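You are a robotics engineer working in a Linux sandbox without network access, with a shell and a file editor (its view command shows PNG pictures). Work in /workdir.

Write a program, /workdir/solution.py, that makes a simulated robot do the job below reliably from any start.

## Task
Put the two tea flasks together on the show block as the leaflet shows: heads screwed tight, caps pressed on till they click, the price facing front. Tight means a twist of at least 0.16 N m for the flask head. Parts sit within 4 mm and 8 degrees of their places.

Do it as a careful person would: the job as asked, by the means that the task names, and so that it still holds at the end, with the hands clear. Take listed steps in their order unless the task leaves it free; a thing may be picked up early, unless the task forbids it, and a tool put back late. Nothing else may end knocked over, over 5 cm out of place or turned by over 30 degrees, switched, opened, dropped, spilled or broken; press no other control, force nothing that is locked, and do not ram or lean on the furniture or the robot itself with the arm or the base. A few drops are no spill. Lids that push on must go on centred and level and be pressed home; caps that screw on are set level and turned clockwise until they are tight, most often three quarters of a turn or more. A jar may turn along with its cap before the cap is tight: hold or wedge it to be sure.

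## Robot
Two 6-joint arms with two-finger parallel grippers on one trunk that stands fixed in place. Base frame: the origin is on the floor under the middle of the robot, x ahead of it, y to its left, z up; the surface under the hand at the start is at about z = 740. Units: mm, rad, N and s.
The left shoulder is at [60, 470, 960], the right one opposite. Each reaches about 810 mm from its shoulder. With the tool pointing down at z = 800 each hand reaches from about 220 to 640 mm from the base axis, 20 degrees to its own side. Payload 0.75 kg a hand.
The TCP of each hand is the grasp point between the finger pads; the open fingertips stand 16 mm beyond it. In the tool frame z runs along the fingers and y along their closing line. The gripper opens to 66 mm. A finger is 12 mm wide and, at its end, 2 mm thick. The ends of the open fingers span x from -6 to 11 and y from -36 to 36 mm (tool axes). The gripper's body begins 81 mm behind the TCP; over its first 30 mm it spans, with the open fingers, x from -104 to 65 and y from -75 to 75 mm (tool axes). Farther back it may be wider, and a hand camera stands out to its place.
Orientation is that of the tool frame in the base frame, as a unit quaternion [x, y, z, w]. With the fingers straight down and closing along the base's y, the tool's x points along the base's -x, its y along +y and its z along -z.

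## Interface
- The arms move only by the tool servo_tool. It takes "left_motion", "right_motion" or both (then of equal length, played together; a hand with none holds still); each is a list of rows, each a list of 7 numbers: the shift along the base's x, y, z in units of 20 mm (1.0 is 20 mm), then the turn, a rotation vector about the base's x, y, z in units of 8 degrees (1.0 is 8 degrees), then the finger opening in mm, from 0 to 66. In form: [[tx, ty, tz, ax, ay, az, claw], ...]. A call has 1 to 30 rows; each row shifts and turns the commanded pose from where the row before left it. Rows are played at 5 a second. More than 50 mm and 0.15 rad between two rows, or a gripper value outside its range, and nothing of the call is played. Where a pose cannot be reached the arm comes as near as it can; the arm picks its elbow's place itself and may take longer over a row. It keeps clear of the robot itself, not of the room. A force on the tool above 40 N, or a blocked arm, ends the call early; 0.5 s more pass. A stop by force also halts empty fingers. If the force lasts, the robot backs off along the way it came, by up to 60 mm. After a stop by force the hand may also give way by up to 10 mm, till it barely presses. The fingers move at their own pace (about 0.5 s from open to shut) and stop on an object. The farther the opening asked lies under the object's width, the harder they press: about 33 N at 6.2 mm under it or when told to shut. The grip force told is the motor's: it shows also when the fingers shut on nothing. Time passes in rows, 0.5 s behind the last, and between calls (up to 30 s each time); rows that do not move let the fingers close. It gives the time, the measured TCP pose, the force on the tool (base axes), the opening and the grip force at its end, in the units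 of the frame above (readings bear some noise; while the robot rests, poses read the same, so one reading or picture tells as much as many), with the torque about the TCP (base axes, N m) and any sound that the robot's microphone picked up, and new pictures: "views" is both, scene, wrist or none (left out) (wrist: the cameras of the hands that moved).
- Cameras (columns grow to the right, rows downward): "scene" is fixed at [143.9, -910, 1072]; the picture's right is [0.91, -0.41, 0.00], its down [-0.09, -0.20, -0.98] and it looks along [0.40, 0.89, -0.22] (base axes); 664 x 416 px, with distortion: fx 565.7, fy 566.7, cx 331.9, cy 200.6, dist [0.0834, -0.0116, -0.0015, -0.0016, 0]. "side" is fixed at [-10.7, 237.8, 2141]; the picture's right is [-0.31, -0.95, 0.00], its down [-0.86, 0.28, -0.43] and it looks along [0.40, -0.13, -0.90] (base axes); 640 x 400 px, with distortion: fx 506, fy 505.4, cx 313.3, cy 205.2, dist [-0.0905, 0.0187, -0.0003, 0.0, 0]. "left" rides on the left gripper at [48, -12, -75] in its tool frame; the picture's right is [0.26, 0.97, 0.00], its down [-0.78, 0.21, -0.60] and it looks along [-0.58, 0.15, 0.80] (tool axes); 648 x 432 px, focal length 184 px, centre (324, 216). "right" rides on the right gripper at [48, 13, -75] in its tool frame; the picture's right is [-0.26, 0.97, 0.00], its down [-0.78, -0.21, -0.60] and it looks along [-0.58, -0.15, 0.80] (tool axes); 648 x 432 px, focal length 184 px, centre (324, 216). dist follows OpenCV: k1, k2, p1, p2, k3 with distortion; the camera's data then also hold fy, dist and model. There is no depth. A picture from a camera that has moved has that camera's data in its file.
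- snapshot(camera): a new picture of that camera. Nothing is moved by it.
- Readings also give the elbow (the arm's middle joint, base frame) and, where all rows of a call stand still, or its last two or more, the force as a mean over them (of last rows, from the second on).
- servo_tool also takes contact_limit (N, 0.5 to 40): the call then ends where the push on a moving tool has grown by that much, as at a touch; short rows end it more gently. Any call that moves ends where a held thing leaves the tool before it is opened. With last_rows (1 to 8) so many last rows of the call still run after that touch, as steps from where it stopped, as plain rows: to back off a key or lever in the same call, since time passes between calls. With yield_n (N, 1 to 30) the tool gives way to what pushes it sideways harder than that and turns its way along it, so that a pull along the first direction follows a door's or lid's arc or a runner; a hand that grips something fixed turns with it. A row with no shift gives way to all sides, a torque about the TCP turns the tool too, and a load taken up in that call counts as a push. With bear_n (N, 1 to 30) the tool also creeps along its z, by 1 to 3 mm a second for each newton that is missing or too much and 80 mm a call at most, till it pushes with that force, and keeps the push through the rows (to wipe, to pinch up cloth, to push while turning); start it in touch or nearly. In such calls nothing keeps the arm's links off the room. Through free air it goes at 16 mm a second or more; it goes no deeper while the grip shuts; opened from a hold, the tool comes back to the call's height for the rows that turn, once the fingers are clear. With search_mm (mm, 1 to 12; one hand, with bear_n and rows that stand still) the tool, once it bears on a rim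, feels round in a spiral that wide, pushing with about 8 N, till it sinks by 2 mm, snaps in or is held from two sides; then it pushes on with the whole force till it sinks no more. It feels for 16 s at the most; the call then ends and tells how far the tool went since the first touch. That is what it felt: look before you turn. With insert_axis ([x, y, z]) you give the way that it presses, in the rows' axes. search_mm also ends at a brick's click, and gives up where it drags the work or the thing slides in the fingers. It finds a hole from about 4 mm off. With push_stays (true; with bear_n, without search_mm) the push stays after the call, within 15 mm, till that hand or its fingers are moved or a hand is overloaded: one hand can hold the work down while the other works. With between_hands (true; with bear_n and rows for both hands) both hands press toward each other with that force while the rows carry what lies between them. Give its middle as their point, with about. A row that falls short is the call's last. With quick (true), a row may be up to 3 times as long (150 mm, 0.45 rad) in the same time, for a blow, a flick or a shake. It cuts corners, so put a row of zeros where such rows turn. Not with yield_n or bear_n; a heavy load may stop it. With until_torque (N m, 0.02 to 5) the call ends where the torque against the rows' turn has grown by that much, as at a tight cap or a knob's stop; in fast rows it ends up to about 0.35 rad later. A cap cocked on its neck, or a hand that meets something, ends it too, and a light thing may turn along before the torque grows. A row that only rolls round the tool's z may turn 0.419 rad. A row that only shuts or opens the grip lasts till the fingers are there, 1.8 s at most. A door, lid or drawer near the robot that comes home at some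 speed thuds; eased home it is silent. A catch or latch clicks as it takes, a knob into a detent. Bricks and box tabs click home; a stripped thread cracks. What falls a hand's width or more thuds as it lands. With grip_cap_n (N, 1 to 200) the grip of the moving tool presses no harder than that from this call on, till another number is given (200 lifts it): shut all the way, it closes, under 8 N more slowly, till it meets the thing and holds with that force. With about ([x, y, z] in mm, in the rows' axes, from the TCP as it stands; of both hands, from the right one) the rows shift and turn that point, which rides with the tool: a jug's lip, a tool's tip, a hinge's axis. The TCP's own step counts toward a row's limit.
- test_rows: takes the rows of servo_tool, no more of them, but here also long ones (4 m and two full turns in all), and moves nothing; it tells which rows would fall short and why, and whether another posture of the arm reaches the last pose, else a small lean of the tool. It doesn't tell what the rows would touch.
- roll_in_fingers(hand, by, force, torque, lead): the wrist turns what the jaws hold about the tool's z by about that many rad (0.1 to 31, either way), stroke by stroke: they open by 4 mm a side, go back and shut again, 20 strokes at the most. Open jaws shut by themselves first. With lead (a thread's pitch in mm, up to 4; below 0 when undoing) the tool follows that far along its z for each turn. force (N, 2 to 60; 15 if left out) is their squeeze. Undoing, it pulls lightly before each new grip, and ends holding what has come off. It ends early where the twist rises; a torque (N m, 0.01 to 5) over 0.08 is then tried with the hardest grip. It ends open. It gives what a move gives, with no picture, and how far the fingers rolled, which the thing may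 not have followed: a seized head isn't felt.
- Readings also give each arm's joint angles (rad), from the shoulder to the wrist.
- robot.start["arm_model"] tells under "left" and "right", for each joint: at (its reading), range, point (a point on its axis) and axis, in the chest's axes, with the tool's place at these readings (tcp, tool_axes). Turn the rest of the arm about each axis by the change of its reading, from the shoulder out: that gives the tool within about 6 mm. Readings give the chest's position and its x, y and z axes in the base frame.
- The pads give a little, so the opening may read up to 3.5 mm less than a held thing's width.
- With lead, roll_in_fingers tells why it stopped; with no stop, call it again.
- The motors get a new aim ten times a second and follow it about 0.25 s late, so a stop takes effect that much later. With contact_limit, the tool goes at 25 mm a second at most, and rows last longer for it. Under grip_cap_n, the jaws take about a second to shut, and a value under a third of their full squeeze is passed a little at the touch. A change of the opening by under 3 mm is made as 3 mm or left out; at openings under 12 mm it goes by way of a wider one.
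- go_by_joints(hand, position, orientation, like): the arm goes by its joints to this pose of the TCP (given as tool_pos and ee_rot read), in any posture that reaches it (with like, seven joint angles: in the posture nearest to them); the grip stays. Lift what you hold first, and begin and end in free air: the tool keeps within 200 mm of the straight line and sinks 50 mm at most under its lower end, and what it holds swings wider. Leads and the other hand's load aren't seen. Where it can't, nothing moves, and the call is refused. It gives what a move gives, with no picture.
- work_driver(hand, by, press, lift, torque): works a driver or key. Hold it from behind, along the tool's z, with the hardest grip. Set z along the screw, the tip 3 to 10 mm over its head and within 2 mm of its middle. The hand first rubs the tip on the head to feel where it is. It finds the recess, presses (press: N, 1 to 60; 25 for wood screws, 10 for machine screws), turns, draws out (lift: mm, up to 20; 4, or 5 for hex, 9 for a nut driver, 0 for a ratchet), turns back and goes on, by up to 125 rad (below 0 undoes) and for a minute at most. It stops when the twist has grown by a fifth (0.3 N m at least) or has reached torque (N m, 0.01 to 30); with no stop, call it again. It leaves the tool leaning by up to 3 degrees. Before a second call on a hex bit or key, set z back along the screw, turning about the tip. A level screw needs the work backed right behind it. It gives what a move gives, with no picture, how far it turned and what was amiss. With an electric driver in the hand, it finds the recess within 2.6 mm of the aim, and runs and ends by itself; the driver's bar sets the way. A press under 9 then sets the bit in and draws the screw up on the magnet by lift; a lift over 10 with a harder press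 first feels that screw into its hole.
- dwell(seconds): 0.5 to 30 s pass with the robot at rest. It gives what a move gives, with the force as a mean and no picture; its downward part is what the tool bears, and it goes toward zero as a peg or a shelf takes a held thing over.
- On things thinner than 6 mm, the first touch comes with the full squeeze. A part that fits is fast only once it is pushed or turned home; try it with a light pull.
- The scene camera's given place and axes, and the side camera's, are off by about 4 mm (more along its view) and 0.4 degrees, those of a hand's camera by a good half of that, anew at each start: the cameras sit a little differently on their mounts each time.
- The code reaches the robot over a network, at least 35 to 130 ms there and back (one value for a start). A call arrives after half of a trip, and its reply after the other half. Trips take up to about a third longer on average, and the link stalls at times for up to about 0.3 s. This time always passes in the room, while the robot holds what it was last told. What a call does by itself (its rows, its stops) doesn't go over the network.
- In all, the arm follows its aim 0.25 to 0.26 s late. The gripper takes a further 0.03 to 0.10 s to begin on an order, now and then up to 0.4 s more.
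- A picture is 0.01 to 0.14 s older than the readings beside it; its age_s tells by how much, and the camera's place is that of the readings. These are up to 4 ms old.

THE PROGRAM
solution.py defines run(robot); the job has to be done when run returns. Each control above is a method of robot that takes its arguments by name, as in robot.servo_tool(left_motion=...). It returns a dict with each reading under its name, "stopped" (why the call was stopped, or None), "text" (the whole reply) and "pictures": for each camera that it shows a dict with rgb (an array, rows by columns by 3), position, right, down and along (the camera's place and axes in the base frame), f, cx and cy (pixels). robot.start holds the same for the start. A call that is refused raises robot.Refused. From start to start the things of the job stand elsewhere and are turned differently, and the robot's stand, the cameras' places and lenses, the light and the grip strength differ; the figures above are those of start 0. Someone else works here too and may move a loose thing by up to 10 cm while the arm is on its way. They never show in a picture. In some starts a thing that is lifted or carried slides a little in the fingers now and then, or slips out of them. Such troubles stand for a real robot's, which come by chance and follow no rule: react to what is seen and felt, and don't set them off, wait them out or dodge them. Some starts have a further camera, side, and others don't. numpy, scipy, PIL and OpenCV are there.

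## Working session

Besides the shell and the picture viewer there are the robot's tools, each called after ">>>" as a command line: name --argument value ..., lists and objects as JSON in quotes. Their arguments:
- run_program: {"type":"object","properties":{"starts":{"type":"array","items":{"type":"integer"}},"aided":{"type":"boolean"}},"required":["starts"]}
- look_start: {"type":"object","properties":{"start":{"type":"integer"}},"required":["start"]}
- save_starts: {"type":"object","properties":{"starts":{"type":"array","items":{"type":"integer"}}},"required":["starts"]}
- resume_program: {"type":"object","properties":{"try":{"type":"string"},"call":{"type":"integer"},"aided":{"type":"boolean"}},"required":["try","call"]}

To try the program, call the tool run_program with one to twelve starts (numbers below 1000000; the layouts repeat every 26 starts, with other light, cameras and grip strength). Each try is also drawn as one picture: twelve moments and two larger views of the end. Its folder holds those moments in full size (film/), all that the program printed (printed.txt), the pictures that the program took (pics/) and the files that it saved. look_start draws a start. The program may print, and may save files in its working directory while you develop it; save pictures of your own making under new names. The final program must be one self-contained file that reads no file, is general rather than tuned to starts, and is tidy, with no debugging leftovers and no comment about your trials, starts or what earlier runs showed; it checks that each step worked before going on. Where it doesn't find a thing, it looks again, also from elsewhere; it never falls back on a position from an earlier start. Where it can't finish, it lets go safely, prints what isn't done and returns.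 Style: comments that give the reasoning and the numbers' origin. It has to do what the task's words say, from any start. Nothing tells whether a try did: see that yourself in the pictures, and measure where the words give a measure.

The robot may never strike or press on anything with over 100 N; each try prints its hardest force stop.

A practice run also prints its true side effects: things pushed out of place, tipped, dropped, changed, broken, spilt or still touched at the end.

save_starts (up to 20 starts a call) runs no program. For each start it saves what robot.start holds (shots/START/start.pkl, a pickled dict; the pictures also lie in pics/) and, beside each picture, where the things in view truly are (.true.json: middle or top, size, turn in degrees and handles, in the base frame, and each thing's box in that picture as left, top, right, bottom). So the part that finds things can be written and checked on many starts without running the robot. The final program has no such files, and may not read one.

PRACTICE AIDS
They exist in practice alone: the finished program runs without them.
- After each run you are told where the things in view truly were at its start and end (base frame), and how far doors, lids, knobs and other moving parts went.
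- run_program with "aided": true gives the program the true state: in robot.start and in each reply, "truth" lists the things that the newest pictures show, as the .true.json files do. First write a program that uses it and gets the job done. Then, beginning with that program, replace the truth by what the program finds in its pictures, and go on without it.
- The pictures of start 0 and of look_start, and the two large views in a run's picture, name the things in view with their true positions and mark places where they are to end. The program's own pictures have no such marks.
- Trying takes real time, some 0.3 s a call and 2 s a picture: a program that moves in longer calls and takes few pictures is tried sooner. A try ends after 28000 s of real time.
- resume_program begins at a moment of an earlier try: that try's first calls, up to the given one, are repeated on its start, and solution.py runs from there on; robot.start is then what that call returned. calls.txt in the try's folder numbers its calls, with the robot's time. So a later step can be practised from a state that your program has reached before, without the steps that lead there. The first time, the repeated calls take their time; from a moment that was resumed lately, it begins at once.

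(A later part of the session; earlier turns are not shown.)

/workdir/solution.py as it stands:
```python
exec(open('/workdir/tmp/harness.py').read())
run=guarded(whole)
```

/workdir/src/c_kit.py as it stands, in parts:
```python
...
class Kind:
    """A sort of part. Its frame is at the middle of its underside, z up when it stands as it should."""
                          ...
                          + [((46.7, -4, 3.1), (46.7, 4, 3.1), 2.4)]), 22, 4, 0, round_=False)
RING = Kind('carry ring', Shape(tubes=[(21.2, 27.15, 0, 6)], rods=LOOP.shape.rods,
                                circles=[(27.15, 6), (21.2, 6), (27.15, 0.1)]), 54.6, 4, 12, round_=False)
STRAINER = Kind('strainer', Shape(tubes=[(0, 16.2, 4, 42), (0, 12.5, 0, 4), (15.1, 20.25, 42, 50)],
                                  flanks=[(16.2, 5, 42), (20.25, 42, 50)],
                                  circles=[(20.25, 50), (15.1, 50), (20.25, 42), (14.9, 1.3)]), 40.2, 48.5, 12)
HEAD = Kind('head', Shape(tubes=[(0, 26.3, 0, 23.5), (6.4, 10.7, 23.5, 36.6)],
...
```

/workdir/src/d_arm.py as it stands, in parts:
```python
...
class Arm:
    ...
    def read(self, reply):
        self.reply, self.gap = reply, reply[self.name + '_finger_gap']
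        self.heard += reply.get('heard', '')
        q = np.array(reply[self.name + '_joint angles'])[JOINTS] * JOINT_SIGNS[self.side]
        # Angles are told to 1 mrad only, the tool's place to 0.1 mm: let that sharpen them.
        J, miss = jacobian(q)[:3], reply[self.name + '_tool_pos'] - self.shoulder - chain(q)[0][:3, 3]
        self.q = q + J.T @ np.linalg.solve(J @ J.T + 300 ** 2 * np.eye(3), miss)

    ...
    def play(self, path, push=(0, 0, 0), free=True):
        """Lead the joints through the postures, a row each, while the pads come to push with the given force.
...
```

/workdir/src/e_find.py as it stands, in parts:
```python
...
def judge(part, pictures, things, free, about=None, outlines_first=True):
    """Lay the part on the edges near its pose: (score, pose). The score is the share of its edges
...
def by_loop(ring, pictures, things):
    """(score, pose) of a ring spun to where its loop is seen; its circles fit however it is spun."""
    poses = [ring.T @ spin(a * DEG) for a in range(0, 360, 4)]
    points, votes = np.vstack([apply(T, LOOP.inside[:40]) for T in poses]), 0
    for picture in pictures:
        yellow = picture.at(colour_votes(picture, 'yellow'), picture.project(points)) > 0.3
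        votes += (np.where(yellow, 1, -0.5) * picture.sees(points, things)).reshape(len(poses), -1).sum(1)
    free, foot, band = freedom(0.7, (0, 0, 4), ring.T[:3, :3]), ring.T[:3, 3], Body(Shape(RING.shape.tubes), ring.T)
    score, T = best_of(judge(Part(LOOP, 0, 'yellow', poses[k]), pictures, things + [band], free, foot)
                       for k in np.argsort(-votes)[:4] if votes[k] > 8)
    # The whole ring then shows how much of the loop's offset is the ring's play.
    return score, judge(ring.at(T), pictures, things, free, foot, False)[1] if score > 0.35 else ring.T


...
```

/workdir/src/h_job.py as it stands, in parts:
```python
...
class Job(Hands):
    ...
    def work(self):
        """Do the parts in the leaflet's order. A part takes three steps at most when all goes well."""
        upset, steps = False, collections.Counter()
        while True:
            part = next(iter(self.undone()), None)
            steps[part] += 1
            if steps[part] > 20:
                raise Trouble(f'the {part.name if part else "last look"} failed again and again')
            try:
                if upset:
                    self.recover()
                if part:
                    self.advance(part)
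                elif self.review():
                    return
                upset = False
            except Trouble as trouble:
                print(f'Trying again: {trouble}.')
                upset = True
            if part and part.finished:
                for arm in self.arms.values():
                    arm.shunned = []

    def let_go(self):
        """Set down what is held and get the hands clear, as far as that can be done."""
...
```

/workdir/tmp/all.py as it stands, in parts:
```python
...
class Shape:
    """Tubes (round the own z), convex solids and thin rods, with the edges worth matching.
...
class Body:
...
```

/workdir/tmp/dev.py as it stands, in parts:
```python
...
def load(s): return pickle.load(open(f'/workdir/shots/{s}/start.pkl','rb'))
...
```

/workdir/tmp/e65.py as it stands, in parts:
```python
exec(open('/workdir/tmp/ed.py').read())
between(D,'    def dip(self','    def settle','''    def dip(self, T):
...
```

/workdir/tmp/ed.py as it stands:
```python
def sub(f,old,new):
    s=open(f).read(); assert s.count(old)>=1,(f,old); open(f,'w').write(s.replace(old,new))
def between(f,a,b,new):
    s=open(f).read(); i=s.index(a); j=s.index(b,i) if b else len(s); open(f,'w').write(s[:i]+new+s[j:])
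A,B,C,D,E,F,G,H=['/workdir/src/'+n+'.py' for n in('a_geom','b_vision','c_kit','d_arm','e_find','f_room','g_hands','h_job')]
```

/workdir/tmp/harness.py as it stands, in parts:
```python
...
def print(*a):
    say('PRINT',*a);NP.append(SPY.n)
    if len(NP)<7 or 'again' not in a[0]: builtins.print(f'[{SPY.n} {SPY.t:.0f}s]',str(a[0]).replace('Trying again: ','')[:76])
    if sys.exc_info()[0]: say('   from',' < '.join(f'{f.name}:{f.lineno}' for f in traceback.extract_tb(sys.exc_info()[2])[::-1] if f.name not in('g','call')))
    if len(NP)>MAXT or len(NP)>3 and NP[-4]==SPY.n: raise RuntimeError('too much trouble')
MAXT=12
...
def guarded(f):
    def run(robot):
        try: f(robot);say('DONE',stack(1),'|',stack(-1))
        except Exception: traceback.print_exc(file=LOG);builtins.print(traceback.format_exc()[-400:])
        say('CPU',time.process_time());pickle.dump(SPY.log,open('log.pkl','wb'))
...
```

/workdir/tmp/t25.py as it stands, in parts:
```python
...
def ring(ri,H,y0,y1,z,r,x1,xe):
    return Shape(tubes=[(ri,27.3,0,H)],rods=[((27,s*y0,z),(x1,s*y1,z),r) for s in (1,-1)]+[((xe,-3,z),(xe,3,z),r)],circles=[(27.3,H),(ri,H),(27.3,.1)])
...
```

```bash
cd /workdir; time OMP_NUM_THREADS=1 OPENBLAS_NUM_THREADS=1 python3 tmp/t71.py "[(a,a) for a in ((-.7,-.8,1),(-.8,-.9,1),(-1,-1,1),(-1,-.5,1),(-1.2,-.3,1),(-.4,-1.1,1),(-1.3,-.6,1))]+[(None,(-.6,-.7,1)),(None,(-.8,-.8,1))]"
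```

```text
((-0.7, -0.8, 1), (-0.7, -0.8, 1)) near seen 264 / 273 [132 117  11   2   1   1] score q [0.   0.32 0.4  0.52] mean L/R -0.2 0.1
     far seen 172 / 210 [81 69 17  3  1  1]
((-0.8, -0.9, 1), (-0.8, -0.9, 1)) near seen 263 / 273 [133 115  11   2   1   1] score q [0.   0.32 0.39 0.52] mean L/R -0.4 0.2
     far seen 173 / 210 [85 63 20  3  1  1]
((-1, -1, 1), (-1, -1, 1)) near seen 262 / 273 [124 119  15   2   1   1] score q [0.   0.32 0.37 0.51] mean L/R -0.5 0.3
     far seen 181 / 210 [78 67 28  5  2  1]
((-1, -0.5, 1), (-1, -0.5, 1)) near seen 264 / 273 [135 114  10   4   0   1] score q [0.   0.31 0.39 0.52] mean L/R -0.2 0.1
     far seen 160 / 210 [78 65 13  2  1  1]
((-1.2, -0.3, 1), (-1.2, -0.3, 1)) near seen 264 / 273 [134 114  11   3   1   1] score q [0.   0.3  0.38 0.52] mean L/R -0.2 0.1
     far seen 152 / 210 [85 51 13  1  1  1]
((-0.4, -1.1, 1), (-0.4, -1.1, 1)) near seen 265 / 273 [132 120   9   2   1   1] score q [0.   0.32 0.4  0.52] mean L/R -0.2 0.0
     far seen 171 / 210 [85 66 17  2  0  1]
((-1.3, -0.6, 1), (-1.3, -0.6, 1)) near seen 262 / 273 [124 120  15   2   0   1] score q [0.   0.31 0.37 0.52] mean L/R -0.4 0.3
     far seen 177 / 210 [76 68 25  6  1  1]
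(None, (-0.6, -0.7, 1)) near seen 268 / 273 [144 101  15   5   2   1] score q [0.   0.31 0.43 0.55] mean L/R 0.3 -0.1
     far seen 184 / 210 [88 64 21  9  2]
(None, (-0.8, -0.8, 1)) near seen 268 / 273 [142 115   7   2   1   1] score q [0.   0.31 0.43 0.55] mean L/R -0.2 0.1
     far seen 184 / 210 [84 76 18  6]
real	2m54.092s
user	5m33.574s
sys	0m0.603s
```

```bash
cd /workdir; python3 - <<'E'
exec(open('/workdir/tmp/ed.py').read())
sub(C,"""RING = Kind('carry ring', Shape(tubes=[(21.2, 27.15, 0, 6)], rods=LOOP.shape.rods,
                                circles=[(27.15, 6), (21.2, 6), (27.15, 0.1)]), 54.6, 4, 12, round_=False)
""","""RING = Kind('carry ring', Shape(tubes=[(21.2, 27.15, 0, 6)], rods=LOOP.shape.rods,
                                circles=[(27.15, 6), (21.2, 6), (27.15, 0.1)]), 54.6, 4, 12, round_=False)
# With the colour step away from yellow, a rod's two sides cannot be mixed up, which would be worth 10 degrees.
YELLOW_RING = Shape(RING.shape.tubes, rods=RING.shape.rods, circles=RING.shape.circles, step=(-0.8, -0.8, 1))
""")
sub(E,"""    # The whole ring then shows how much of the loop's offset is the ring's play.
    return score, judge(ring.at(T), pictures, things, free, foot, False)[1] if score > 0.35 else ring.T
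""","""    if score <= 0.35:
        return score, ring.T
    # The whole ring then shows how much of the loop's offset is the ring's play.
    return score, Fit(pictures, [Body(YELLOW_RING, T)], things, foot, free, ((8, False), (3, False))).move @ T
""")
E
OMP_NUM_THREADS=1 OPENBLAS_NUM_THREADS=1 python3 tmp/t71.py "[(None,None)]"; python3 - <<'E'
import pickle
for r in pickle.load(open('/workdir/tmp/t71.pkl','rb')):
    s,e=r[3][0]
    if abs(abs(r[2])-90)<20 and (s<=.38 or abs(e)>2.5): print(r)
E
```

```text
(None, None) near seen 268 / 273 [142 115   7   2   1   1] score q [0.   0.31 0.43 0.55] mean L/R -0.2 0.1
     far seen 184 / 210 [84 76 18  6]
('031_start128', 380, -76, [(0, np.float64(165.7563211449386))])
('032_start117', 388, 72, [(np.float64(0.34335161750388227), np.float64(17.781566111021966))])
('032_start117', 466, 96, [(np.float64(0.4259649874571971), np.float64(2.874924654019804))])
('032_start117', 781, 89, [(np.float64(0.4647691297315405), np.float64(3.504722087206006))])
('032_start120', 451, -88, [(np.float64(0.3549308640014015), np.float64(1.0140319491959593))])
('032_start127', 411, -90, [(np.float64(0.3014026417029748), np.float64(179.95679777323343))])
('036_start135', 385, -82, [(0, np.float64(171.8003570754043))])
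('036_start140', 461, -86, [(np.float64(0.30642999866279863), np.float64(175.82433320193402))])
('036_start140', 513, 107, [(np.float64(0.5549692929433829), np.float64(3.077403570282154))])
('036_start140', 524, 85, [(np.float64(0.4065309826301854), np.float64(4.980641896535426))])
```

```bash
cd /workdir; cat tmp/t20.py; time OMP_NUM_THREADS=1 OPENBLAS_NUM_THREADS=1 timeout 560 python3 tmp/t20.py 2>&1 | tail -30
```

```text
exec(open('/workdir/tmp/sv.py').read())
np.set_printoptions(precision=1,suppress=True,linewidth=200)
for s in [int(a) for a in sys.argv[1:]] or STARTS:
    pics,th,K=survey(s); t0=time.time()
    fit=[LEAFLET]+[Body(Shape(solids=[box((-200,175),(-700,700),(0,880))]),pose(-K))]+FITTINGS+SHOW_BLOCK
    for p in pics:
        p.other_arm=p.other; p.board=board_colour(p,fit)
        for _ in range(1):
            f=Fit([p],[BOARD]+SHOW_BLOCK,fit[:5],p.eye,freedom(2,0.7),((6,True),(3,False))); p.T=inv(f.move)@p.T
    parts=[];line=[]
    for kind in (FLASK,HEAD,BOOT,RING,CAP,SIGN,STRAINER):
        for side in ((0,) if kind is SIGN else (1,-1)):
            col={RING:'yellow',CAP:'yellow',STRAINER:'steel',SIGN:'red'}.get(kind) or ('black' if side>0 else 'green')
            part=Part(kind,side,col)
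            sc,part.T=search(part,[p for p in pics if p.side!=-side],fit[:2]+parts,fit[2:],GRID[...,1]*side>-30)
            if part.T is None: line.append(f'{part.name} NONE');continue
            parts.append(part)
            c=apply(part.T,kind.height/2*EZ+(10.5*EX if kind is RING else 0))
            _,_,tc,t=[x for x in th if x[0] is kind and x[1]==side][0]
            tilt=angle_between(part.T[:3,2],EZ)/DEG
            bad=kind is RING and abs(heading(part.T[:3,0]))>4*DEG or np.linalg.norm((c-tc)[:2])>3 or abs(tilt-t['tilt'])>4 or abs(c[2]-tc[2])>3
            if bad or sc<.55: line.append(f"{kind.name.split()[-1][:2]}{side} {sc*100:.0f}"+(f" !{c-tc} t{tilt:.0f}/{t['tilt']}" if bad else '')+(f' h{heading(part.T[:3,2])/DEG:.0f}' if tilt>45 else ''))
    print(s,f'{time.time()-t0:.0f}s',' '.join(line),flush=True)
26 6s 
27 12s 
28 7s 
29 7s 
30 9s si0 41 ![ 366.9 -297.1   -9. ] t0/0
31 10s si0 34 ![347.4 202.4  -8.1] t0/0
32 10s si0 34 ![396.   54.5  -8.3] t0/0
33 6s 
34 9s bo1 76 ![-0.4 -2.4  4.3] t16/16
35 30s 
36 21s si0 39 ![ 358.1 -193.3   -7.5] t0/0 st-1 58 ![-1.3 -0.2 -3. ] t85/85 h-4
37 22s fl-1 58 ![ 3.1 -0.2 -2.1] t1/0 bo1 70 ![1.2 1.2 0.5] t14/0 si0 39 ![ 347. -208.   -8.] t0/0
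38 8s 
39 11s 
40 25s fl1 67 ![ 3.5  0.9 -1.7] t0/0 bo1 68 ![ 1.6  2.6 -2.4] t14/0
41 10s bo-1 79 ![ 1.7 -1.2 -3.1] t10/10 ri-1 48 ![374.1 125.3 -15.7] t0/0 si0 40 ![346.8 195.5  -7.7] t0/0
42 7s 
43 14s si0 31 ![398.1 192.   -7.7] t0/0 st1 62 ![ 178.8 -229.6  -14.2] t95/0 h77
44 7s 
45 20s fl1 57 ![ 3.   0.5 -1.6] t0/0 bo1 67 ![ 1.5  1.7 -3.9] t12/12 si0 33 ![331.3 197.2  -8.6] t0/0 st1 60 ![ 1.5  1.3 -3.2] t0/0
46 7s 
47 10s fl1 66 ![ 3.5  1.1 -2.2] t0/0
48 10s si0 44 ![ 345.  -193.2   -7.8] t0/0
50 7s 
real	4m47.876s
user	4m31.907s
sys	0m4.604s
```

```bash
cd /workdir; python3 - <<'E'
exec(open('/workdir/tmp/ed.py').read())
sub(H,"""    except Trouble as trouble:
        job.let_go()
""","""    except Exception as trouble:                # whatever ends the work, the hands have to let go
        job.let_go()
""")
h=open('/workdir/tmp/harness.py').read()
E
grep -n "too much trouble" tmp/harness.py; sed -i "s/raise RuntimeError('too much trouble')/raise KeyboardInterrupt('too much trouble')/; s/except Exception: traceback.print_exc(file=LOG)/except (Exception,KeyboardInterrupt): traceback.print_exc(file=LOG)/" tmp/harness.py; python3 tmp/mock.py 34 2>&1 | tail -3; cat solution.py
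```

```text
25:    if len(NP)>MAXT or len(NP)>3 and NP[-4]==SPY.n: raise RuntimeError('too much trouble')
leaflet 0.76 [160.52  -0.36 746.  ]
34 robot s 983.9 170 pics 34 strokes cpu 47
exec(open('/workdir/tmp/harness.py').read())
run=guarded(whole)
```

>>> run_program --starts '[141,142,143,144,145,147,148,150,151,152,154,155]' --aided true

```text
start 141: the program ran to its end; ended at 1287 s after 731 calls; force stops 0; side effects: none; picture: runs/037_start141/film.png
truly, at the start (base frame, mm): flask boot middle [386.0, 377.0, 761.0], turned 77.0 degrees; tea flask middle [643.0, 250.0, 813.0], turned -90.0 degrees; tea strainer middle [541.0, 443.0, 773.0], turned -17.0 degrees; carry ring middle [484.0, 225.0, 759.0], turned 0.0 degrees; flask boot middle [473.0, -225.0, 761.0], turned -90.0 degrees; tea flask middle [643.0, -150.0, 813.0], turned -90.0 degrees; tea strainer middle [543.0, -226.0, 773.0], turned -146.0 degrees; carry ring middle [484.0, -125.0, 759.0], turned 0.0 degrees; price sign middle [428.0, 50.0, 772.0], turned -90.0 degrees; flask head middle [643.0, 430.0, 766.0], turned -90.0 degrees; spout cap middle [473.0, 420.0, 757.0], turned -90.0 degrees; flask head middle [643.0, -330.0, 766.0], turned -90.0 degrees; spout cap middle [473.0, -320.0, 757.0], turned -90.0 degrees; blue kit board middle [553.0, 50.0, 750.0], turned -90.0 degrees; show block middle [575.0, 50.0, 760.0], turned -90.0 degrees
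truly, at the end (base frame, mm): flask boot middle [591.0, 109.0, 773.0], turned -1.0 degrees; tea flask middle [591.0, 109.0, 829.0], turned -108.0 degrees; tea strainer middle [591.0, 109.0, 877.0], turned -49.0 degrees; carry ring middle [591.0, 120.0, 879.0], turned 92.0 degrees; flask boot middle [591.0, -10.0, 773.0], turned 152.0 degrees; tea flask middle [591.0, -11.0, 829.0], turned -140.0 degrees; tea strainer middle [592.0, -11.0, 877.0], turned -46.0 degrees; carry ring middle [591.0, -22.0, 879.0], turned -91.0 degrees; price sign middle [531.0, 50.0, 784.0], turned -90.0 degrees; flask head middle [591.0, 109.0, 902.0], turned 63.0 degrees; spout cap middle [591.0, 109.0, 918.0], turned -110.0 degrees; flask head middle [591.0, -11.0, 902.0], turned -166.0 degrees; spout cap middle [590.0, -11.0, 918.0], turned -69.0 degrees; grey tub middle [418.0, -625.0, 760.0], turned -90.0 degrees; security tag middle [248.0, -640.0, 750.0], turned -110.0 degrees; blue kit board middle [553.0, 50.0, 750.0], turned -90.0 degrees
[731 1287s] Done: both flasks and the price sign stand on the show block.

start 142: the program ran to its end; ended at 1106 s after 478 calls; force stops 0; side effects: none; picture: runs/037_start142/film.png
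truly, at the start (base frame, mm): flask boot middle [407.0, 43.0, 761.0], turned 134.0 degrees; tea flask middle [643.0, 150.0, 813.0], turned -90.0 degrees; tea strainer middle [535.0, 336.0, 773.0], turned -173.0 degrees; carry ring middle [484.0, 125.0, 759.0], turned 0.0 degrees; flask boot middle [441.0, -142.0, 761.0], turned 18.0 degrees; tea flask middle [643.0, -250.0, 813.0], turned -90.0 degrees; tea strainer middle [714.0, -376.0, 773.0], turned 149.0 degrees; carry ring middle [484.0, -225.0, 759.0], turned 0.0 degrees; price sign middle [428.0, -50.0, 772.0], turned -90.0 degrees; flask head middle [643.0, 330.0, 766.0], turned -90.0 degrees; spout cap middle [473.0, 320.0, 757.0], turned -90.0 degrees; flask head middle [625.0, -396.0, 766.0], turned -44.0 degrees; spout cap middle [473.0, -420.0, 757.0], turned -90.0 degrees; blue kit board middle [553.0, -50.0, 750.0], turned -90.0 degrees; show block middle [575.0, -50.0, 760.0], turned -90.0 degrees
truly, at the end (base frame, mm): flask boot middle [592.0, 12.0, 773.0], turned -134.0 degrees; tea flask middle [334.0, 108.0, 805.0], turned -151.0 degrees; tea strainer middle [535.0, 336.0, 773.0], turned -173.0 degrees; carry ring middle [704.0, 278.0, 751.0], turned 136.0 degrees; flask boot middle [592.0, -108.0, 773.0], turned 8.0 degrees; tea flask middle [593.0, -108.0, 829.0], turned -79.0 degrees; tea strainer middle [714.0, -376.0, 773.0], turned 149.0 degrees; carry ring middle [484.0, -225.0, 759.0], turned 0.0 degrees; price sign middle [428.0, -50.0, 772.0], turned -90.0 degrees; flask head middle [643.0, 330.0, 766.0], turned -90.0 degrees; spout cap middle [473.0, 320.0, 757.0], turned -90.0 degrees; flask head middle [625.0, -396.0, 766.0], turned -44.0 degrees; spout cap middle [473.0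, -420.0, 757.0], turned -90.0 degrees; blue kit board middle [553.0, -50.0, 750.0], turned -90.0 degrees; show block middle [577.0, -49.0, 760.0], turned -89.0 degrees; grey tub middle [418.0, -725.0, 760.0], turned -90.0 degrees
[223 401s] the left carry ring does not go in.
[305 525s] the left carry ring does not go in.
[373 630s] the left flask is not in its place.
[415 715s] the left boot is not in its place.
[430 779s] the left flask cannot be taken where it lies.
[436 820s] the left flask cannot be taken where it lies.
occurred:

Traceback (most recent call last):
  File "<string>", line 113, in run
  File "<string>", line 110, in whole
  File "/workdir/src/h_job.py", line 457, in run
    job.work()
    ~~~~~~~~^^
  File "/workdir/src/h_job.py", line 415, in work
    print(f'Trying again: {trouble}.')
    ~~~~~^^^^^^^^^^^^^^^^^^^^^^^^^^^^^
  File "<string>", line 25, in print
KeyboardInterrupt: too much trouble

start 143: the program ran to its end; ended at 1290 s after 745 calls; force stops 0; side effects: none; picture: runs/037_start143/film.png
truly, at the start (base frame, mm): flask boot middle [384.0, 105.0, 761.0], turned -1.0 degrees; tea flask middle [643.0, 150.0, 813.0], turned -90.0 degrees; tea strainer middle [669.0, 242.0, 773.0], turned 73.0 degrees; carry ring middle [484.0, 125.0, 759.0], turned 0.0 degrees; flask boot middle [499.0, -322.0, 761.0], turned -176.0 degrees; tea flask middle [661.0, -247.0, 813.0], turned -113.0 degrees; tea strainer middle [719.0, -471.0, 773.0], turned -121.0 degrees; carry ring middle [484.0, -225.0, 759.0], turned 0.0 degrees; price sign middle [428.0, -50.0, 772.0], turned -90.0 degrees; flask head middle [636.0, 315.0, 766.0], turned -173.0 degrees; spout cap middle [473.0, 320.0, 757.0], turned -90.0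 degrees; flask head middle [643.0, -430.0, 766.0], turned -90.0 degrees; spout cap middle [486.0, -414.0, 757.0], turned -118.0 degrees; blue kit board middle [553.0, -50.0, 750.0], turned -90.0 degrees; show block middle [576.0, -50.0, 760.0], turned -90.0 degrees
truly, at the end (base frame, mm): flask boot middle [592.0, 8.0, 773.0], turned -147.0 degrees; tea flask middle [593.0, 8.0, 829.0], turned -21.0 degrees; tea strainer middle [592.0, 9.0, 877.0], turned 76.0 degrees; carry ring middle [592.0, 19.0, 879.0], turned 90.0 degrees; flask boot middle [591.0, -113.0, 773.0], turned 87.0 degrees; tea flask middle [591.0, -113.0, 829.0], turned -104.0 degrees; tea strainer middle [591.0, -113.0, 877.0], turned -81.0 degrees; carry ring middle [591.0, -124.0, 879.0], turned -90.0 degrees; price sign middle [530.0, -52.0, 784.0], turned -90.0 degrees; flask head middle [593.0, 8.0, 902.0], turned 66.0 degrees; spout cap middle [593.0, 8.0, 918.0], turned -111.0 degrees; flask head middle [591.0, -113.0, 902.0], turned 131.0 degrees; spout cap middle [591.0, -113.0, 918.0], turned -89.0 degrees; grey tub middle [418.0, -725.0, 760.0], turned -90.0 degrees; security tag middle [248.0, -740.0, 750.0], turned -110.0 degrees; blue kit board middle [553.0, -50.0, 750.0], turned -90.0 degrees
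[745 1290s] Done: both flasks and the price sign stand on the show block.

start 144: the program ran to its end; ended at 1580 s after 870 calls; force stops 0; side effects: none; picture: runs/037_start144/film.png
truly, at the start (base frame, mm): flask boot middle [385.0, 361.0, 761.0], turned 179.0 degrees; tea flask middle [654.0, 269.0, 813.0], turned 8.0 degrees; tea strainer middle [523.0, 475.0, 773.0], turned 0.0 degrees; carry ring middle [484.0, 225.0, 759.0], turned 0.0 degrees; flask boot middle [389.0, -112.0, 761.0], turned -44.0 degrees; tea flask middle [643.0, -150.0, 813.0], turned -90.0 degrees; tea strainer middle [612.0, -220.0, 773.0], turned -125.0 degrees; carry ring middle [484.0, -125.0, 759.0], turned 0.0 degrees; price sign middle [428.0, 50.0, 772.0], turned -90.0 degrees; flask head middle [658.0, 408.0, 766.0], turned -46.0 degrees; spout cap middle [473.0, 420.0, 757.0], turned -90.0 degrees; flask head middle [643.0, -330.0, 766.0], turned -90.0 degrees; spout cap middle [473.0, -320.0, 757.0], turned -90.0 degrees; blue kit board middle [553.0, 50.0, 750.0], turned -90.0 degrees; show block middle [576.0, 50.0, 760.0], turned -90.0 degrees
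truly, at the end (base frame, mm): flask boot middle [593.0, 111.0, 773.0], turned 22.0 degrees; tea flask middle [593.0, 112.0, 829.0], turned 5.0 degrees; tea strainer middle [593.0, 112.0, 877.0], turned -42.0 degrees; carry ring middle [592.0, 123.0, 879.0], turned 92.0 degrees; flask boot middle [593.0, -10.0, 773.0], turned -166.0 degrees; tea flask middle [592.0, -11.0, 829.0], turned -78.0 degrees; tea strainer middle [592.0, -10.0, 877.0], turned 155.0 degrees; carry ring middle [592.0, -22.0, 879.0], turned -90.0 degrees; price sign middle [534.0, 51.0, 784.0], turned -90.0 degrees; flask head middle [593.0, 112.0, 902.0], turned 124.0 degrees; spout cap middle [593.0, 112.0, 918.0], turned -121.0 degrees; flask head middle [592.0, -11.0, 902.0], turned 113.0 degrees; spout cap middle [592.0, -11.0, 918.0], turned -100.0 degrees; grey tub middle [418.0, -625.0, 760.0], turned -90.0 degrees; security tag middle [248.0, -640.0, 750.0], turned -110.0 degrees; blue kit board middle [553.0, 50.0, 750.0], turned -90.0 degrees
[870 1580s] Done: both flasks and the price sign stand on the show block.

start 145: the program ran to its end; ended at 1839 s after 976 calls; force stops 0; side effects: none; picture: runs/037_start145/film.png
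truly, at the start (base frame, mm): flask boot middle [444.0, 360.0, 761.0], turned 4.0 degrees; tea flask middle [693.0, 150.0, 813.0], turned -90.0 degrees; tea strainer middle [626.0, 322.0, 773.0], turned 117.0 degrees; carry ring middle [534.0, 125.0, 759.0], turned 0.0 degrees; flask boot middle [412.0, -293.0, 758.0], turned 178.0 degrees; tea flask middle [693.0, -250.0, 813.0], turned -90.0 degrees; tea strainer middle [599.0, -307.0, 773.0], turned 94.0 degrees; carry ring middle [534.0, -225.0, 759.0], turned 0.0 degrees; price sign middle [478.0, -50.0, 772.0], turned -90.0 degrees; flask head middle [693.0, 330.0, 766.0], turned -90.0 degrees; spout cap middle [523.0, 320.0, 757.0], turned -90.0 degrees; flask head middle [693.0, -430.0, 766.0], turned -90.0 degrees; spout cap middle [529.0, -438.0, 757.0], turned 54.0 degrees; blue kit board middle [603.0, -50.0, 750.0], turned -90.0 degrees; show block middle [626.0, -50.0, 760.0], turned -90.0 degrees
truly, at the end (base frame, mm): flask boot middle [643.0, 8.0, 773.0], turned -93.0 degrees; tea flask middle [644.0, 8.0, 829.0], turned 20.0 degrees; tea strainer middle [644.0, 8.0, 877.0], turned 58.0 degrees; carry ring middle [644.0, 19.0, 879.0], turned 91.0 degrees; flask boot middle [642.0, -112.0, 773.0], turned 55.0 degrees; tea flask middle [642.0, -112.0, 829.0], turned -136.0 degrees; tea strainer middle [641.0, -112.0, 877.0], turned 75.0 degrees; carry ring middle [641.0, -122.0, 879.0], turned -91.0 degrees; price sign middle [582.0, -51.0, 784.0], turned -90.0 degrees; flask head middle [644.0, 8.0, 902.0], turned -158.0 degrees; spout cap middle [644.0, 8.0, 918.0], turned -117.0 degrees; flask head middle [642.0, -112.0, 902.0], turned 144.0 degrees; spout cap middle [642.0, -112.0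, 918.0], turned 94.0 degrees; grey tub middle [468.0, -725.0, 760.0], turned -90.0 degrees; blue kit board middle [603.0, -50.0, 750.0], turned -90.0 degrees; show block middle [627.0, -51.0, 760.0], turned -90.0 degrees
[976 1839s] Done: both flasks and the price sign stand on the show block.

start 147: the program ran to its end; ended at 1249 s after 703 calls; force stops 0; side effects: none; picture: runs/037_start147/film.png
truly, at the start (base frame, mm): flask boot middle [377.0, 197.0, 760.0], turned -55.0 degrees; tea flask middle [643.0, 250.0, 813.0], turned -90.0 degrees; tea strainer middle [571.0, 464.0, 773.0], turned 80.0 degrees; carry ring middle [484.0, 225.0, 759.0], turned 0.0 degrees; flask boot middle [385.0, -365.0, 761.0], turned 153.0 degrees; tea flask middle [643.0, -150.0, 813.0], turned -90.0 degrees; tea strainer middle [717.0, -365.0, 773.0], turned 39.0 degrees; carry ring middle [484.0, -125.0, 759.0], turned 0.0 degrees; price sign middle [428.0, 50.0, 772.0], turned -90.0 degrees; flask head middle [649.0, 379.0, 766.0], turned -128.0 degrees; spout cap middle [458.0, 405.0, 757.0], turned -14.0 degrees; flask head middle [643.0, -330.0, 766.0], turned -90.0 degrees; spout cap middle [473.0, -320.0, 757.0], turned -90.0 degrees; blue kit board middle [553.0, 50.0, 750.0], turned -90.0 degrees; show block middle [575.0, 50.0, 760.0], turned -90.0 degrees
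truly, at the end (base frame, mm): flask boot middle [591.0, 110.0, 773.0], turned -55.0 degrees; tea flask middle [591.0, 111.0, 829.0], turned -113.0 degrees; tea strainer middle [591.0, 111.0, 877.0], turned 37.0 degrees; carry ring middle [591.0, 122.0, 879.0], turned 91.0 degrees; flask boot middle [593.0, -9.0, 773.0], turned 89.0 degrees; tea flask middle [594.0, -8.0, 829.0], turned -90.0 degrees; tea strainer middle [594.0, -9.0, 877.0], turned 55.0 degrees; carry ring middle [594.0, -20.0, 879.0], turned -88.0 degrees; price sign middle [532.0, 51.0, 784.0], turned -90.0 degrees; flask head middle [591.0, 111.0, 902.0], turned 39.0 degrees; spout cap middle [591.0, 111.0, 918.0], turned -34.0 degrees; flask head middle [594.0, -8.0, 902.0], turned 66.0 degrees; spout cap middle [594.0, -8.0, 918.0], turned -67.0 degrees; grey tub middle [418.0, -625.0, 760.0], turned -90.0 degrees; security tag middle [248.0, -640.0, 750.0], turned -110.0 degrees; blue kit board middle [553.0, 50.0, 750.0], turned -90.0 degrees
[238 431s] the right strainer sits oddly in the fingers.
[703 1249s] Done: both flasks and the price sign stand on the show block.

start 148: the program ran to its end; ended at 1196 s after 692 calls; force stops 0; side effects: none; picture: runs/037_start148/film.png
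truly, at the start (base frame, mm): flask boot middle [413.0, 237.0, 761.0], turned -1.0 degrees; tea flask middle [660.0, 159.0, 813.0], turned -122.0 degrees; tea strainer middle [715.0, 312.0, 773.0], turned -159.0 degrees; carry ring middle [484.0, 125.0, 759.0], turned 0.0 degrees; flask boot middle [307.0, -142.0, 753.0], turned 72.0 degrees; tea flask middle [660.0, -245.0, 813.0], turned -168.0 degrees; tea strainer middle [714.0, -452.0, 773.0], turned 167.0 degrees; carry ring middle [484.0, -225.0, 759.0], turned 0.0 degrees; price sign middle [428.0, -50.0, 772.0], turned -90.0 degrees; flask head middle [643.0, 330.0, 766.0], turned -90.0 degrees; spout cap middle [473.0, 320.0, 757.0], turned -90.0 degrees; flask head middle [643.0, -430.0, 766.0], turned -90.0 degrees; spout cap middle [473.0, -420.0, 757.0], turned -90.0 degrees; blue kit board middle [553.0, -50.0, 750.0], turned -90.0 degrees; show block middle [576.0, -50.0, 760.0], turned -90.0 degrees
truly, at the end (base frame, mm): flask boot middle [592.0, 10.0, 773.0], turned -171.0 degrees; tea flask middle [592.0, 11.0, 829.0], turned -135.0 degrees; tea strainer middle [592.0, 11.0, 877.0], turned -175.0 degrees; carry ring middle [593.0, 21.0, 879.0], turned 90.0 degrees; flask boot middle [591.0, -111.0, 773.0], turned -59.0 degrees; tea flask middle [590.0, -112.0, 829.0], turned -145.0 degrees; tea strainer middle [590.0, -111.0, 877.0], turned -155.0 degrees; carry ring middle [591.0, -122.0, 879.0], turned -89.0 degrees; price sign middle [531.0, -50.0, 784.0], turned -90.0 degrees; flask head middle [592.0, 11.0, 902.0], turned 139.0 degrees; spout cap middle [592.0, 11.0, 918.0], turned -110.0 degrees; flask head middle [590.0, -112.0, 902.0], turned 123.0 degrees; spout cap middle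 [590.0, -112.0, 918.0], turned -64.0 degrees; grey tub middle [418.0, -725.0, 760.0], turned -90.0 degrees; security tag middle [248.0, -740.0, 750.0], turned -110.0 degrees; blue kit board middle [553.0, -50.0, 750.0], turned -90.0 degrees
[692 1196s] Done: both flasks and the price sign stand on the show block.

start 150: the program ran to its end; ended at 1563 s after 903 calls; force stops 0; side effects: none; picture: runs/037_start150/film.png
truly, at the start (base frame, mm): flask boot middle [442.0, 81.0, 761.0], turned 101.0 degrees; tea flask middle [683.0, 166.0, 813.0], turned -49.0 degrees; tea strainer middle [607.0, 218.0, 773.0], turned -173.0 degrees; carry ring middle [534.0, 125.0, 759.0], turned 0.0 degrees; flask boot middle [445.0, -469.0, 761.0], turned 89.0 degrees; tea flask middle [693.0, -250.0, 813.0], turned -90.0 degrees; tea strainer middle [583.0, -416.0, 773.0], turned 75.0 degrees; carry ring middle [534.0, -225.0, 759.0], turned 0.0 degrees; price sign middle [478.0, -50.0, 772.0], turned -90.0 degrees; flask head middle [685.0, 366.0, 766.0], turned 22.0 degrees; spout cap middle [538.0, 350.0, 757.0], turned 144.0 degrees; flask head middle [676.0, -446.0, 766.0], turned -111.0 degrees; spout cap middle [523.0, -420.0, 757.0], turned -90.0 degrees; blue kit board middle [603.0, -50.0, 750.0], turned -90.0 degrees; show block middle [626.0, -50.0, 760.0], turned -90.0 degrees
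truly, at the end (base frame, mm): flask boot middle [640.0, 10.0, 773.0], turned -2.0 degrees; tea flask middle [639.0, 10.0, 829.0], turned 6.0 degrees; tea strainer middle [639.0, 10.0, 877.0], turned 174.0 degrees; carry ring middle [639.0, 21.0, 879.0], turned 89.0 degrees; flask boot middle [641.0, -111.0, 773.0], turned -6.0 degrees; tea flask middle [641.0, -112.0, 829.0], turned -79.0 degrees; tea strainer middle [641.0, -112.0, 877.0], turned 22.0 degrees; carry ring middle [641.0, -122.0, 879.0], turned -89.0 degrees; price sign middle [579.0, -50.0, 784.0], turned -90.0 degrees; flask head middle [639.0, 10.0, 902.0], turned -150.0 degrees; spout cap middle [639.0, 10.0, 918.0], turned 148.0 degrees; flask head middle [641.0, -112.0, 902.0], turned 130.0 degrees; spout cap middle [641.0, -112.0, 918.0], turned -78.0 degrees; grey tub middle [468.0, -725.0, 760.0], turned -90.0 degrees; security tag middle [298.0, -740.0, 750.0], turned -110.0 degrees; blue kit board middle [603.0, -50.0, 750.0], turned -90.0 degrees
[245 431s] the left arm stopped: stopped in row 12 (left hand): the held thing left the
[376 672s] the right strainer does not go in.
[395 705s] the right strainer sits oddly in the fingers.
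[903 1564s] Done: both flasks and the price sign stand on the show block.

start 151: the program ran to its end; ended at 1221 s after 718 calls; force stops 0; side effects: none; picture: runs/037_start151/film.png
truly, at the start (base frame, mm): flask boot middle [390.0, 398.0, 761.0], turned -1.0 degrees; tea flask middle [643.0, 200.0, 813.0], turned -90.0 degrees; tea strainer middle [603.0, 312.0, 773.0], turned 55.0 degrees; carry ring middle [484.0, 175.0, 759.0], turned 0.0 degrees; flask boot middle [386.0, -218.0, 761.0], turned 152.0 degrees; tea flask middle [643.0, -200.0, 813.0], turned -90.0 degrees; tea strainer middle [535.0, -483.0, 758.0], turned -174.0 degrees; carry ring middle [484.0, -175.0, 759.0], turned 0.0 degrees; price sign middle [428.0, 0.0, 772.0], turned -90.0 degrees; flask head middle [643.0, 380.0, 766.0], turned -90.0 degrees; spout cap middle [473.0, 370.0, 757.0], turned -90.0 degrees; flask head middle [643.0, -380.0, 766.0], turned -90.0 degrees; spout cap middle [487.0, -383.0, 757.0], turned -179.0 degrees; blue kit board middle [553.0, 0.0, 750.0], turned -90.0 degrees; show block middle [575.0, 0.0, 760.0], turned -90.0 degrees
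truly, at the end (base frame, mm): flask boot middle [594.0, 58.0, 773.0], turned 134.0 degrees; tea flask middle [594.0, 58.0, 829.0], turned -95.0 degrees; tea strainer middle [594.0, 57.0, 877.0], turned 65.0 degrees; carry ring middle [594.0, 69.0, 879.0], turned 89.0 degrees; flask boot middle [591.0, -62.0, 773.0], turned 40.0 degrees; tea flask middle [591.0, -62.0, 829.0], turned -66.0 degrees; tea strainer middle [591.0, -62.0, 877.0], turned -91.0 degrees; carry ring middle [591.0, -74.0, 879.0], turned -91.0 degrees; price sign middle [534.0, 0.0, 784.0], turned -90.0 degrees; flask head middle [594.0, 58.0, 902.0], turned 104.0 degrees; spout cap middle [594.0, 58.0, 918.0], turned -121.0 degrees; flask head middle [591.0, -62.0, 902.0], turned 153.0 degrees; spout cap middle [591.0, -62.0, 918.0], turned -151.0 degrees; grey tub middle [418.0, -675.0, 760.0], turned -90.0 degrees; security tag middle [248.0, -690.0, 750.0], turned -110.0 degrees; blue kit board middle [553.0, 0.0, 750.0], turned -90.0 degrees
[213 375s] the left hand does not get to its place.
[718 1221s] Done: both flasks and the price sign stand on the show block.

start 152: the program ran to its end; ended at 648 s after 283 calls; force stops 0; side effects: none; picture: runs/037_start152/film.png
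truly, at the start (base frame, mm): flask boot middle [375.0, 334.0, 759.0], turned -61.0 degrees; tea flask middle [643.0, 250.0, 813.0], turned -90.0 degrees; tea strainer middle [778.0, 350.0, 758.0], turned -84.0 degrees; carry ring middle [484.0, 225.0, 759.0], turned 0.0 degrees; flask boot middle [379.0, -138.0, 760.0], turned 175.0 degrees; tea flask middle [633.0, -150.0, 813.0], turned 82.0 degrees; tea strainer middle [717.0, -256.0, 773.0], turned -70.0 degrees; carry ring middle [484.0, -125.0, 759.0], turned 0.0 degrees; price sign middle [428.0, 50.0, 772.0], turned -90.0 degrees; flask head middle [660.0, 418.0, 766.0], turned -95.0 degrees; spout cap middle [473.0, 420.0, 757.0], turned -90.0 degrees; flask head middle [634.0, -340.0, 766.0], turned -33.0 degrees; spout cap middle [473.0, -320.0, 757.0], turned -90.0 degrees; blue kit board middle [553.0, 50.0, 750.0], turned -90.0 degrees; show block middle [576.0, 50.0, 760.0], turned -90.0 degrees
truly, at the end (base frame, mm): flask boot middle [590.0, 111.0, 773.0], turned -89.0 degrees; tea flask middle [590.0, 110.0, 829.0], turned -100.0 degrees; tea strainer middle [832.0, 365.0, 758.0], turned -72.0 degrees; carry ring middle [589.0, 121.0, 879.0], turned 90.0 degrees; flask boot middle [591.0, -9.0, 773.0], turned 34.0 degrees; tea flask middle [591.0, -8.0, 829.0], turned 92.0 degrees; tea strainer middle [717.0, -256.0, 773.0], turned -70.0 degrees; carry ring middle [590.0, -20.0, 879.0], turned -90.0 degrees; price sign middle [428.0, 50.0, 772.0], turned -90.0 degrees; flask head middle [660.0, 418.0, 766.0], turned -95.0 degrees; spout cap middle [473.0, 420.0, 757.0], turned -90.0 degrees; flask head middle [634.0, -340.0, 766.0], turned -33.0 degrees; spout cap middle [473.0, -320.0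, 757.0], turned -90.0 degrees; flask leaflet middle [834.0, 59.0, 873.0], turned -90.0 degrees; show block middle [576.0, 51.0, 760.0], turned -90.0 degrees; grey tub middle [418.0, -625.0, 760.0], turned -90.0 degrees
[209 374s] the left arm stopped: stopped in row 5 (left hand): the held thing left the 
[217 403s] the left strainer cannot be taken where it lies.
[223 426s] the left strainer cannot be taken where it lies.
[229 448s] the left strainer cannot be taken where it lies.
[235 470s] the left strainer cannot be taken where it lies.
[241 493s] the left strainer cannot be taken where it lies.
occurred:

Traceback (most recent call last):
  File "<string>", line 113, in run
  File "<string>", line 110, in whole
  File "/workdir/src/h_job.py", line 457, in run
    job.work()
    ~~~~~~~~^^
  File "/workdir/src/h_job.py", line 415, in work
    print(f'Trying again: {trouble}.')
    ~~~~~^^^^^^^^^^^^^^^^^^^^^^^^^^^^^
  File "<string>", line 25, in print
KeyboardInterrupt: too much trouble

start 154: the program ran to its end; ended at 1182 s after 689 calls; force stops 0; side effects: none; picture: runs/037_start154/film.png
truly, at the start (base frame, mm): flask boot middle [422.0, 326.0, 761.0], turned -120.0 degrees; tea flask middle [643.0, 250.0, 813.0], turned -90.0 degrees; tea strainer middle [543.0, 292.0, 773.0], turned 78.0 degrees; carry ring middle [484.0, 225.0, 759.0], turned 0.0 degrees; flask boot middle [473.0, -225.0, 761.0], turned -90.0 degrees; tea flask middle [643.0, -150.0, 813.0], turned -90.0 degrees; tea strainer middle [578.0, -427.0, 758.0], turned -17.0 degrees; carry ring middle [484.0, -125.0, 759.0], turned 0.0 degrees; price sign middle [428.0, 50.0, 772.0], turned -90.0 degrees; flask head middle [643.0, 430.0, 766.0], turned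 -90.0 degrees; spout cap middle [473.0, 420.0, 757.0], turned -90.0 degrees; flask head middle [643.0, -330.0, 766.0], turned -90.0 degrees; spout cap middle [473.0, -320.0, 757.0], turned -90.0 degrees; blue kit board middle [553.0, 50.0, 750.0], turned -90.0 degrees; show block middle [575.0, 50.0, 760.0], turned -90.0 degrees
truly, at the end (base frame, mm): flask boot middle [591.0, 112.0, 773.0], turned 28.0 degrees; tea flask middle [591.0, 112.0, 829.0], turned -99.0 degrees; tea strainer middle [591.0, 112.0, 877.0], turned 68.0 degrees; carry ring middle [592.0, 123.0, 879.0], turned 91.0 degrees; flask boot middle [591.0, -8.0, 773.0], turned 155.0 degrees; tea flask middle [591.0, -8.0, 829.0], turned -79.0 degrees; tea strainer middle [590.0, -7.0, 877.0], turned 55.0 degrees; carry ring middle [591.0, -19.0, 879.0], turned -88.0 degrees; price sign middle [533.0, 51.0, 784.0], turned -90.0 degrees; flask head middle [591.0, 112.0, 902.0], turned 62.0 degrees; spout cap middle [591.0, 112.0, 918.0], turned -109.0 degrees; flask head middle [591.0, -8.0, 902.0], turned -166.0 degrees; spout cap middle [591.0, -8.0, 918.0], turned -70.0 degrees; grey tub middle [418.0, -625.0, 760.0], turned -90.0 degrees; security tag middle [248.0, -640.0, 750.0], turned -110.0 degrees; blue kit board middle [553.0, 50.0, 750.0], turned -90.0 degrees
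[689 1182s] Done: both flasks and the price sign stand on the show block.

start 155: the program ran to its end; ended at 1352 s after 768 calls; force stops 0; side effects: none; picture: runs/037_start155/film.png
truly, at the start (base frame, mm): flask boot middle [386.0, 299.0, 761.0], turned -85.0 degrees; tea flask middle [651.0, 263.0, 813.0], turned -116.0 degrees; tea strainer middle [771.0, 358.0, 758.0], turned 80.0 degrees; carry ring middle [484.0, 225.0, 759.0], turned 0.0 degrees; flask boot middle [374.0, -183.0, 759.0], turned 148.0 degrees; tea flask middle [648.0, -135.0, 813.0], turned -162.0 degrees; tea strainer middle [530.0, -314.0, 773.0], turned -77.0 degrees; carry ring middle [484.0, -125.0, 759.0], turned 0.0 degrees; price sign middle [428.0, 50.0, 772.0], turned -90.0 degrees; flask head middle [631.0, 397.0, 766.0], turned 69.0 degrees; spout cap middle [473.0, 420.0, 757.0], turned -90.0 degrees; flask head middle [643.0, -330.0, 766.0], turned -90.0 degrees; spout cap middle [473.0, -320.0, 757.0], turned -90.0 degrees; blue kit board middle [553.0, 50.0, 750.0], turned -90.0 degrees; show block middle [576.0, 50.0, 760.0], turned -90.0 degrees
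truly, at the end (base frame, mm): flask boot middle [592.0, 110.0, 773.0], turned 102.0 degrees; tea flask middle [591.0, 110.0, 829.0], turned -133.0 degrees; tea strainer middle [591.0, 109.0, 877.0], turned 10.0 degrees; carry ring middle [591.0, 120.0, 879.0], turned 90.0 degrees; flask boot middle [591.0, -9.0, 773.0], turned -92.0 degrees; tea flask middle [590.0, -9.0, 829.0], turned -146.0 degrees; tea strainer middle [589.0, -9.0, 877.0], turned -36.0 degrees; carry ring middle [590.0, -20.0, 879.0], turned -88.0 degrees; price sign middle [531.0, 50.0, 784.0], turned -90.0 degrees; flask head middle [591.0, 110.0, 902.0], turned -118.0 degrees; spout cap middle [591.0, 110.0, 918.0], turned -108.0 degrees; flask head middle [590.0, -9.0, 902.0], turned 65.0 degrees; spout cap middle [590.0, -9.0, 918.0], turned -70.0 degrees; grey tub middle [418.0, -625.0, 760.0], turned -90.0 degrees; security tag middle [248.0, -640.0, 750.0], turned -110.0 degrees; blue kit board middle [553.0, 50.0, 750.0], turned -90.0 degrees
[33 68s] the left arm stopped: stopped in row 6 (left hand): the held thing left the 
[768 1352s] Done: both flasks and the price sign stand on the show block.
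```

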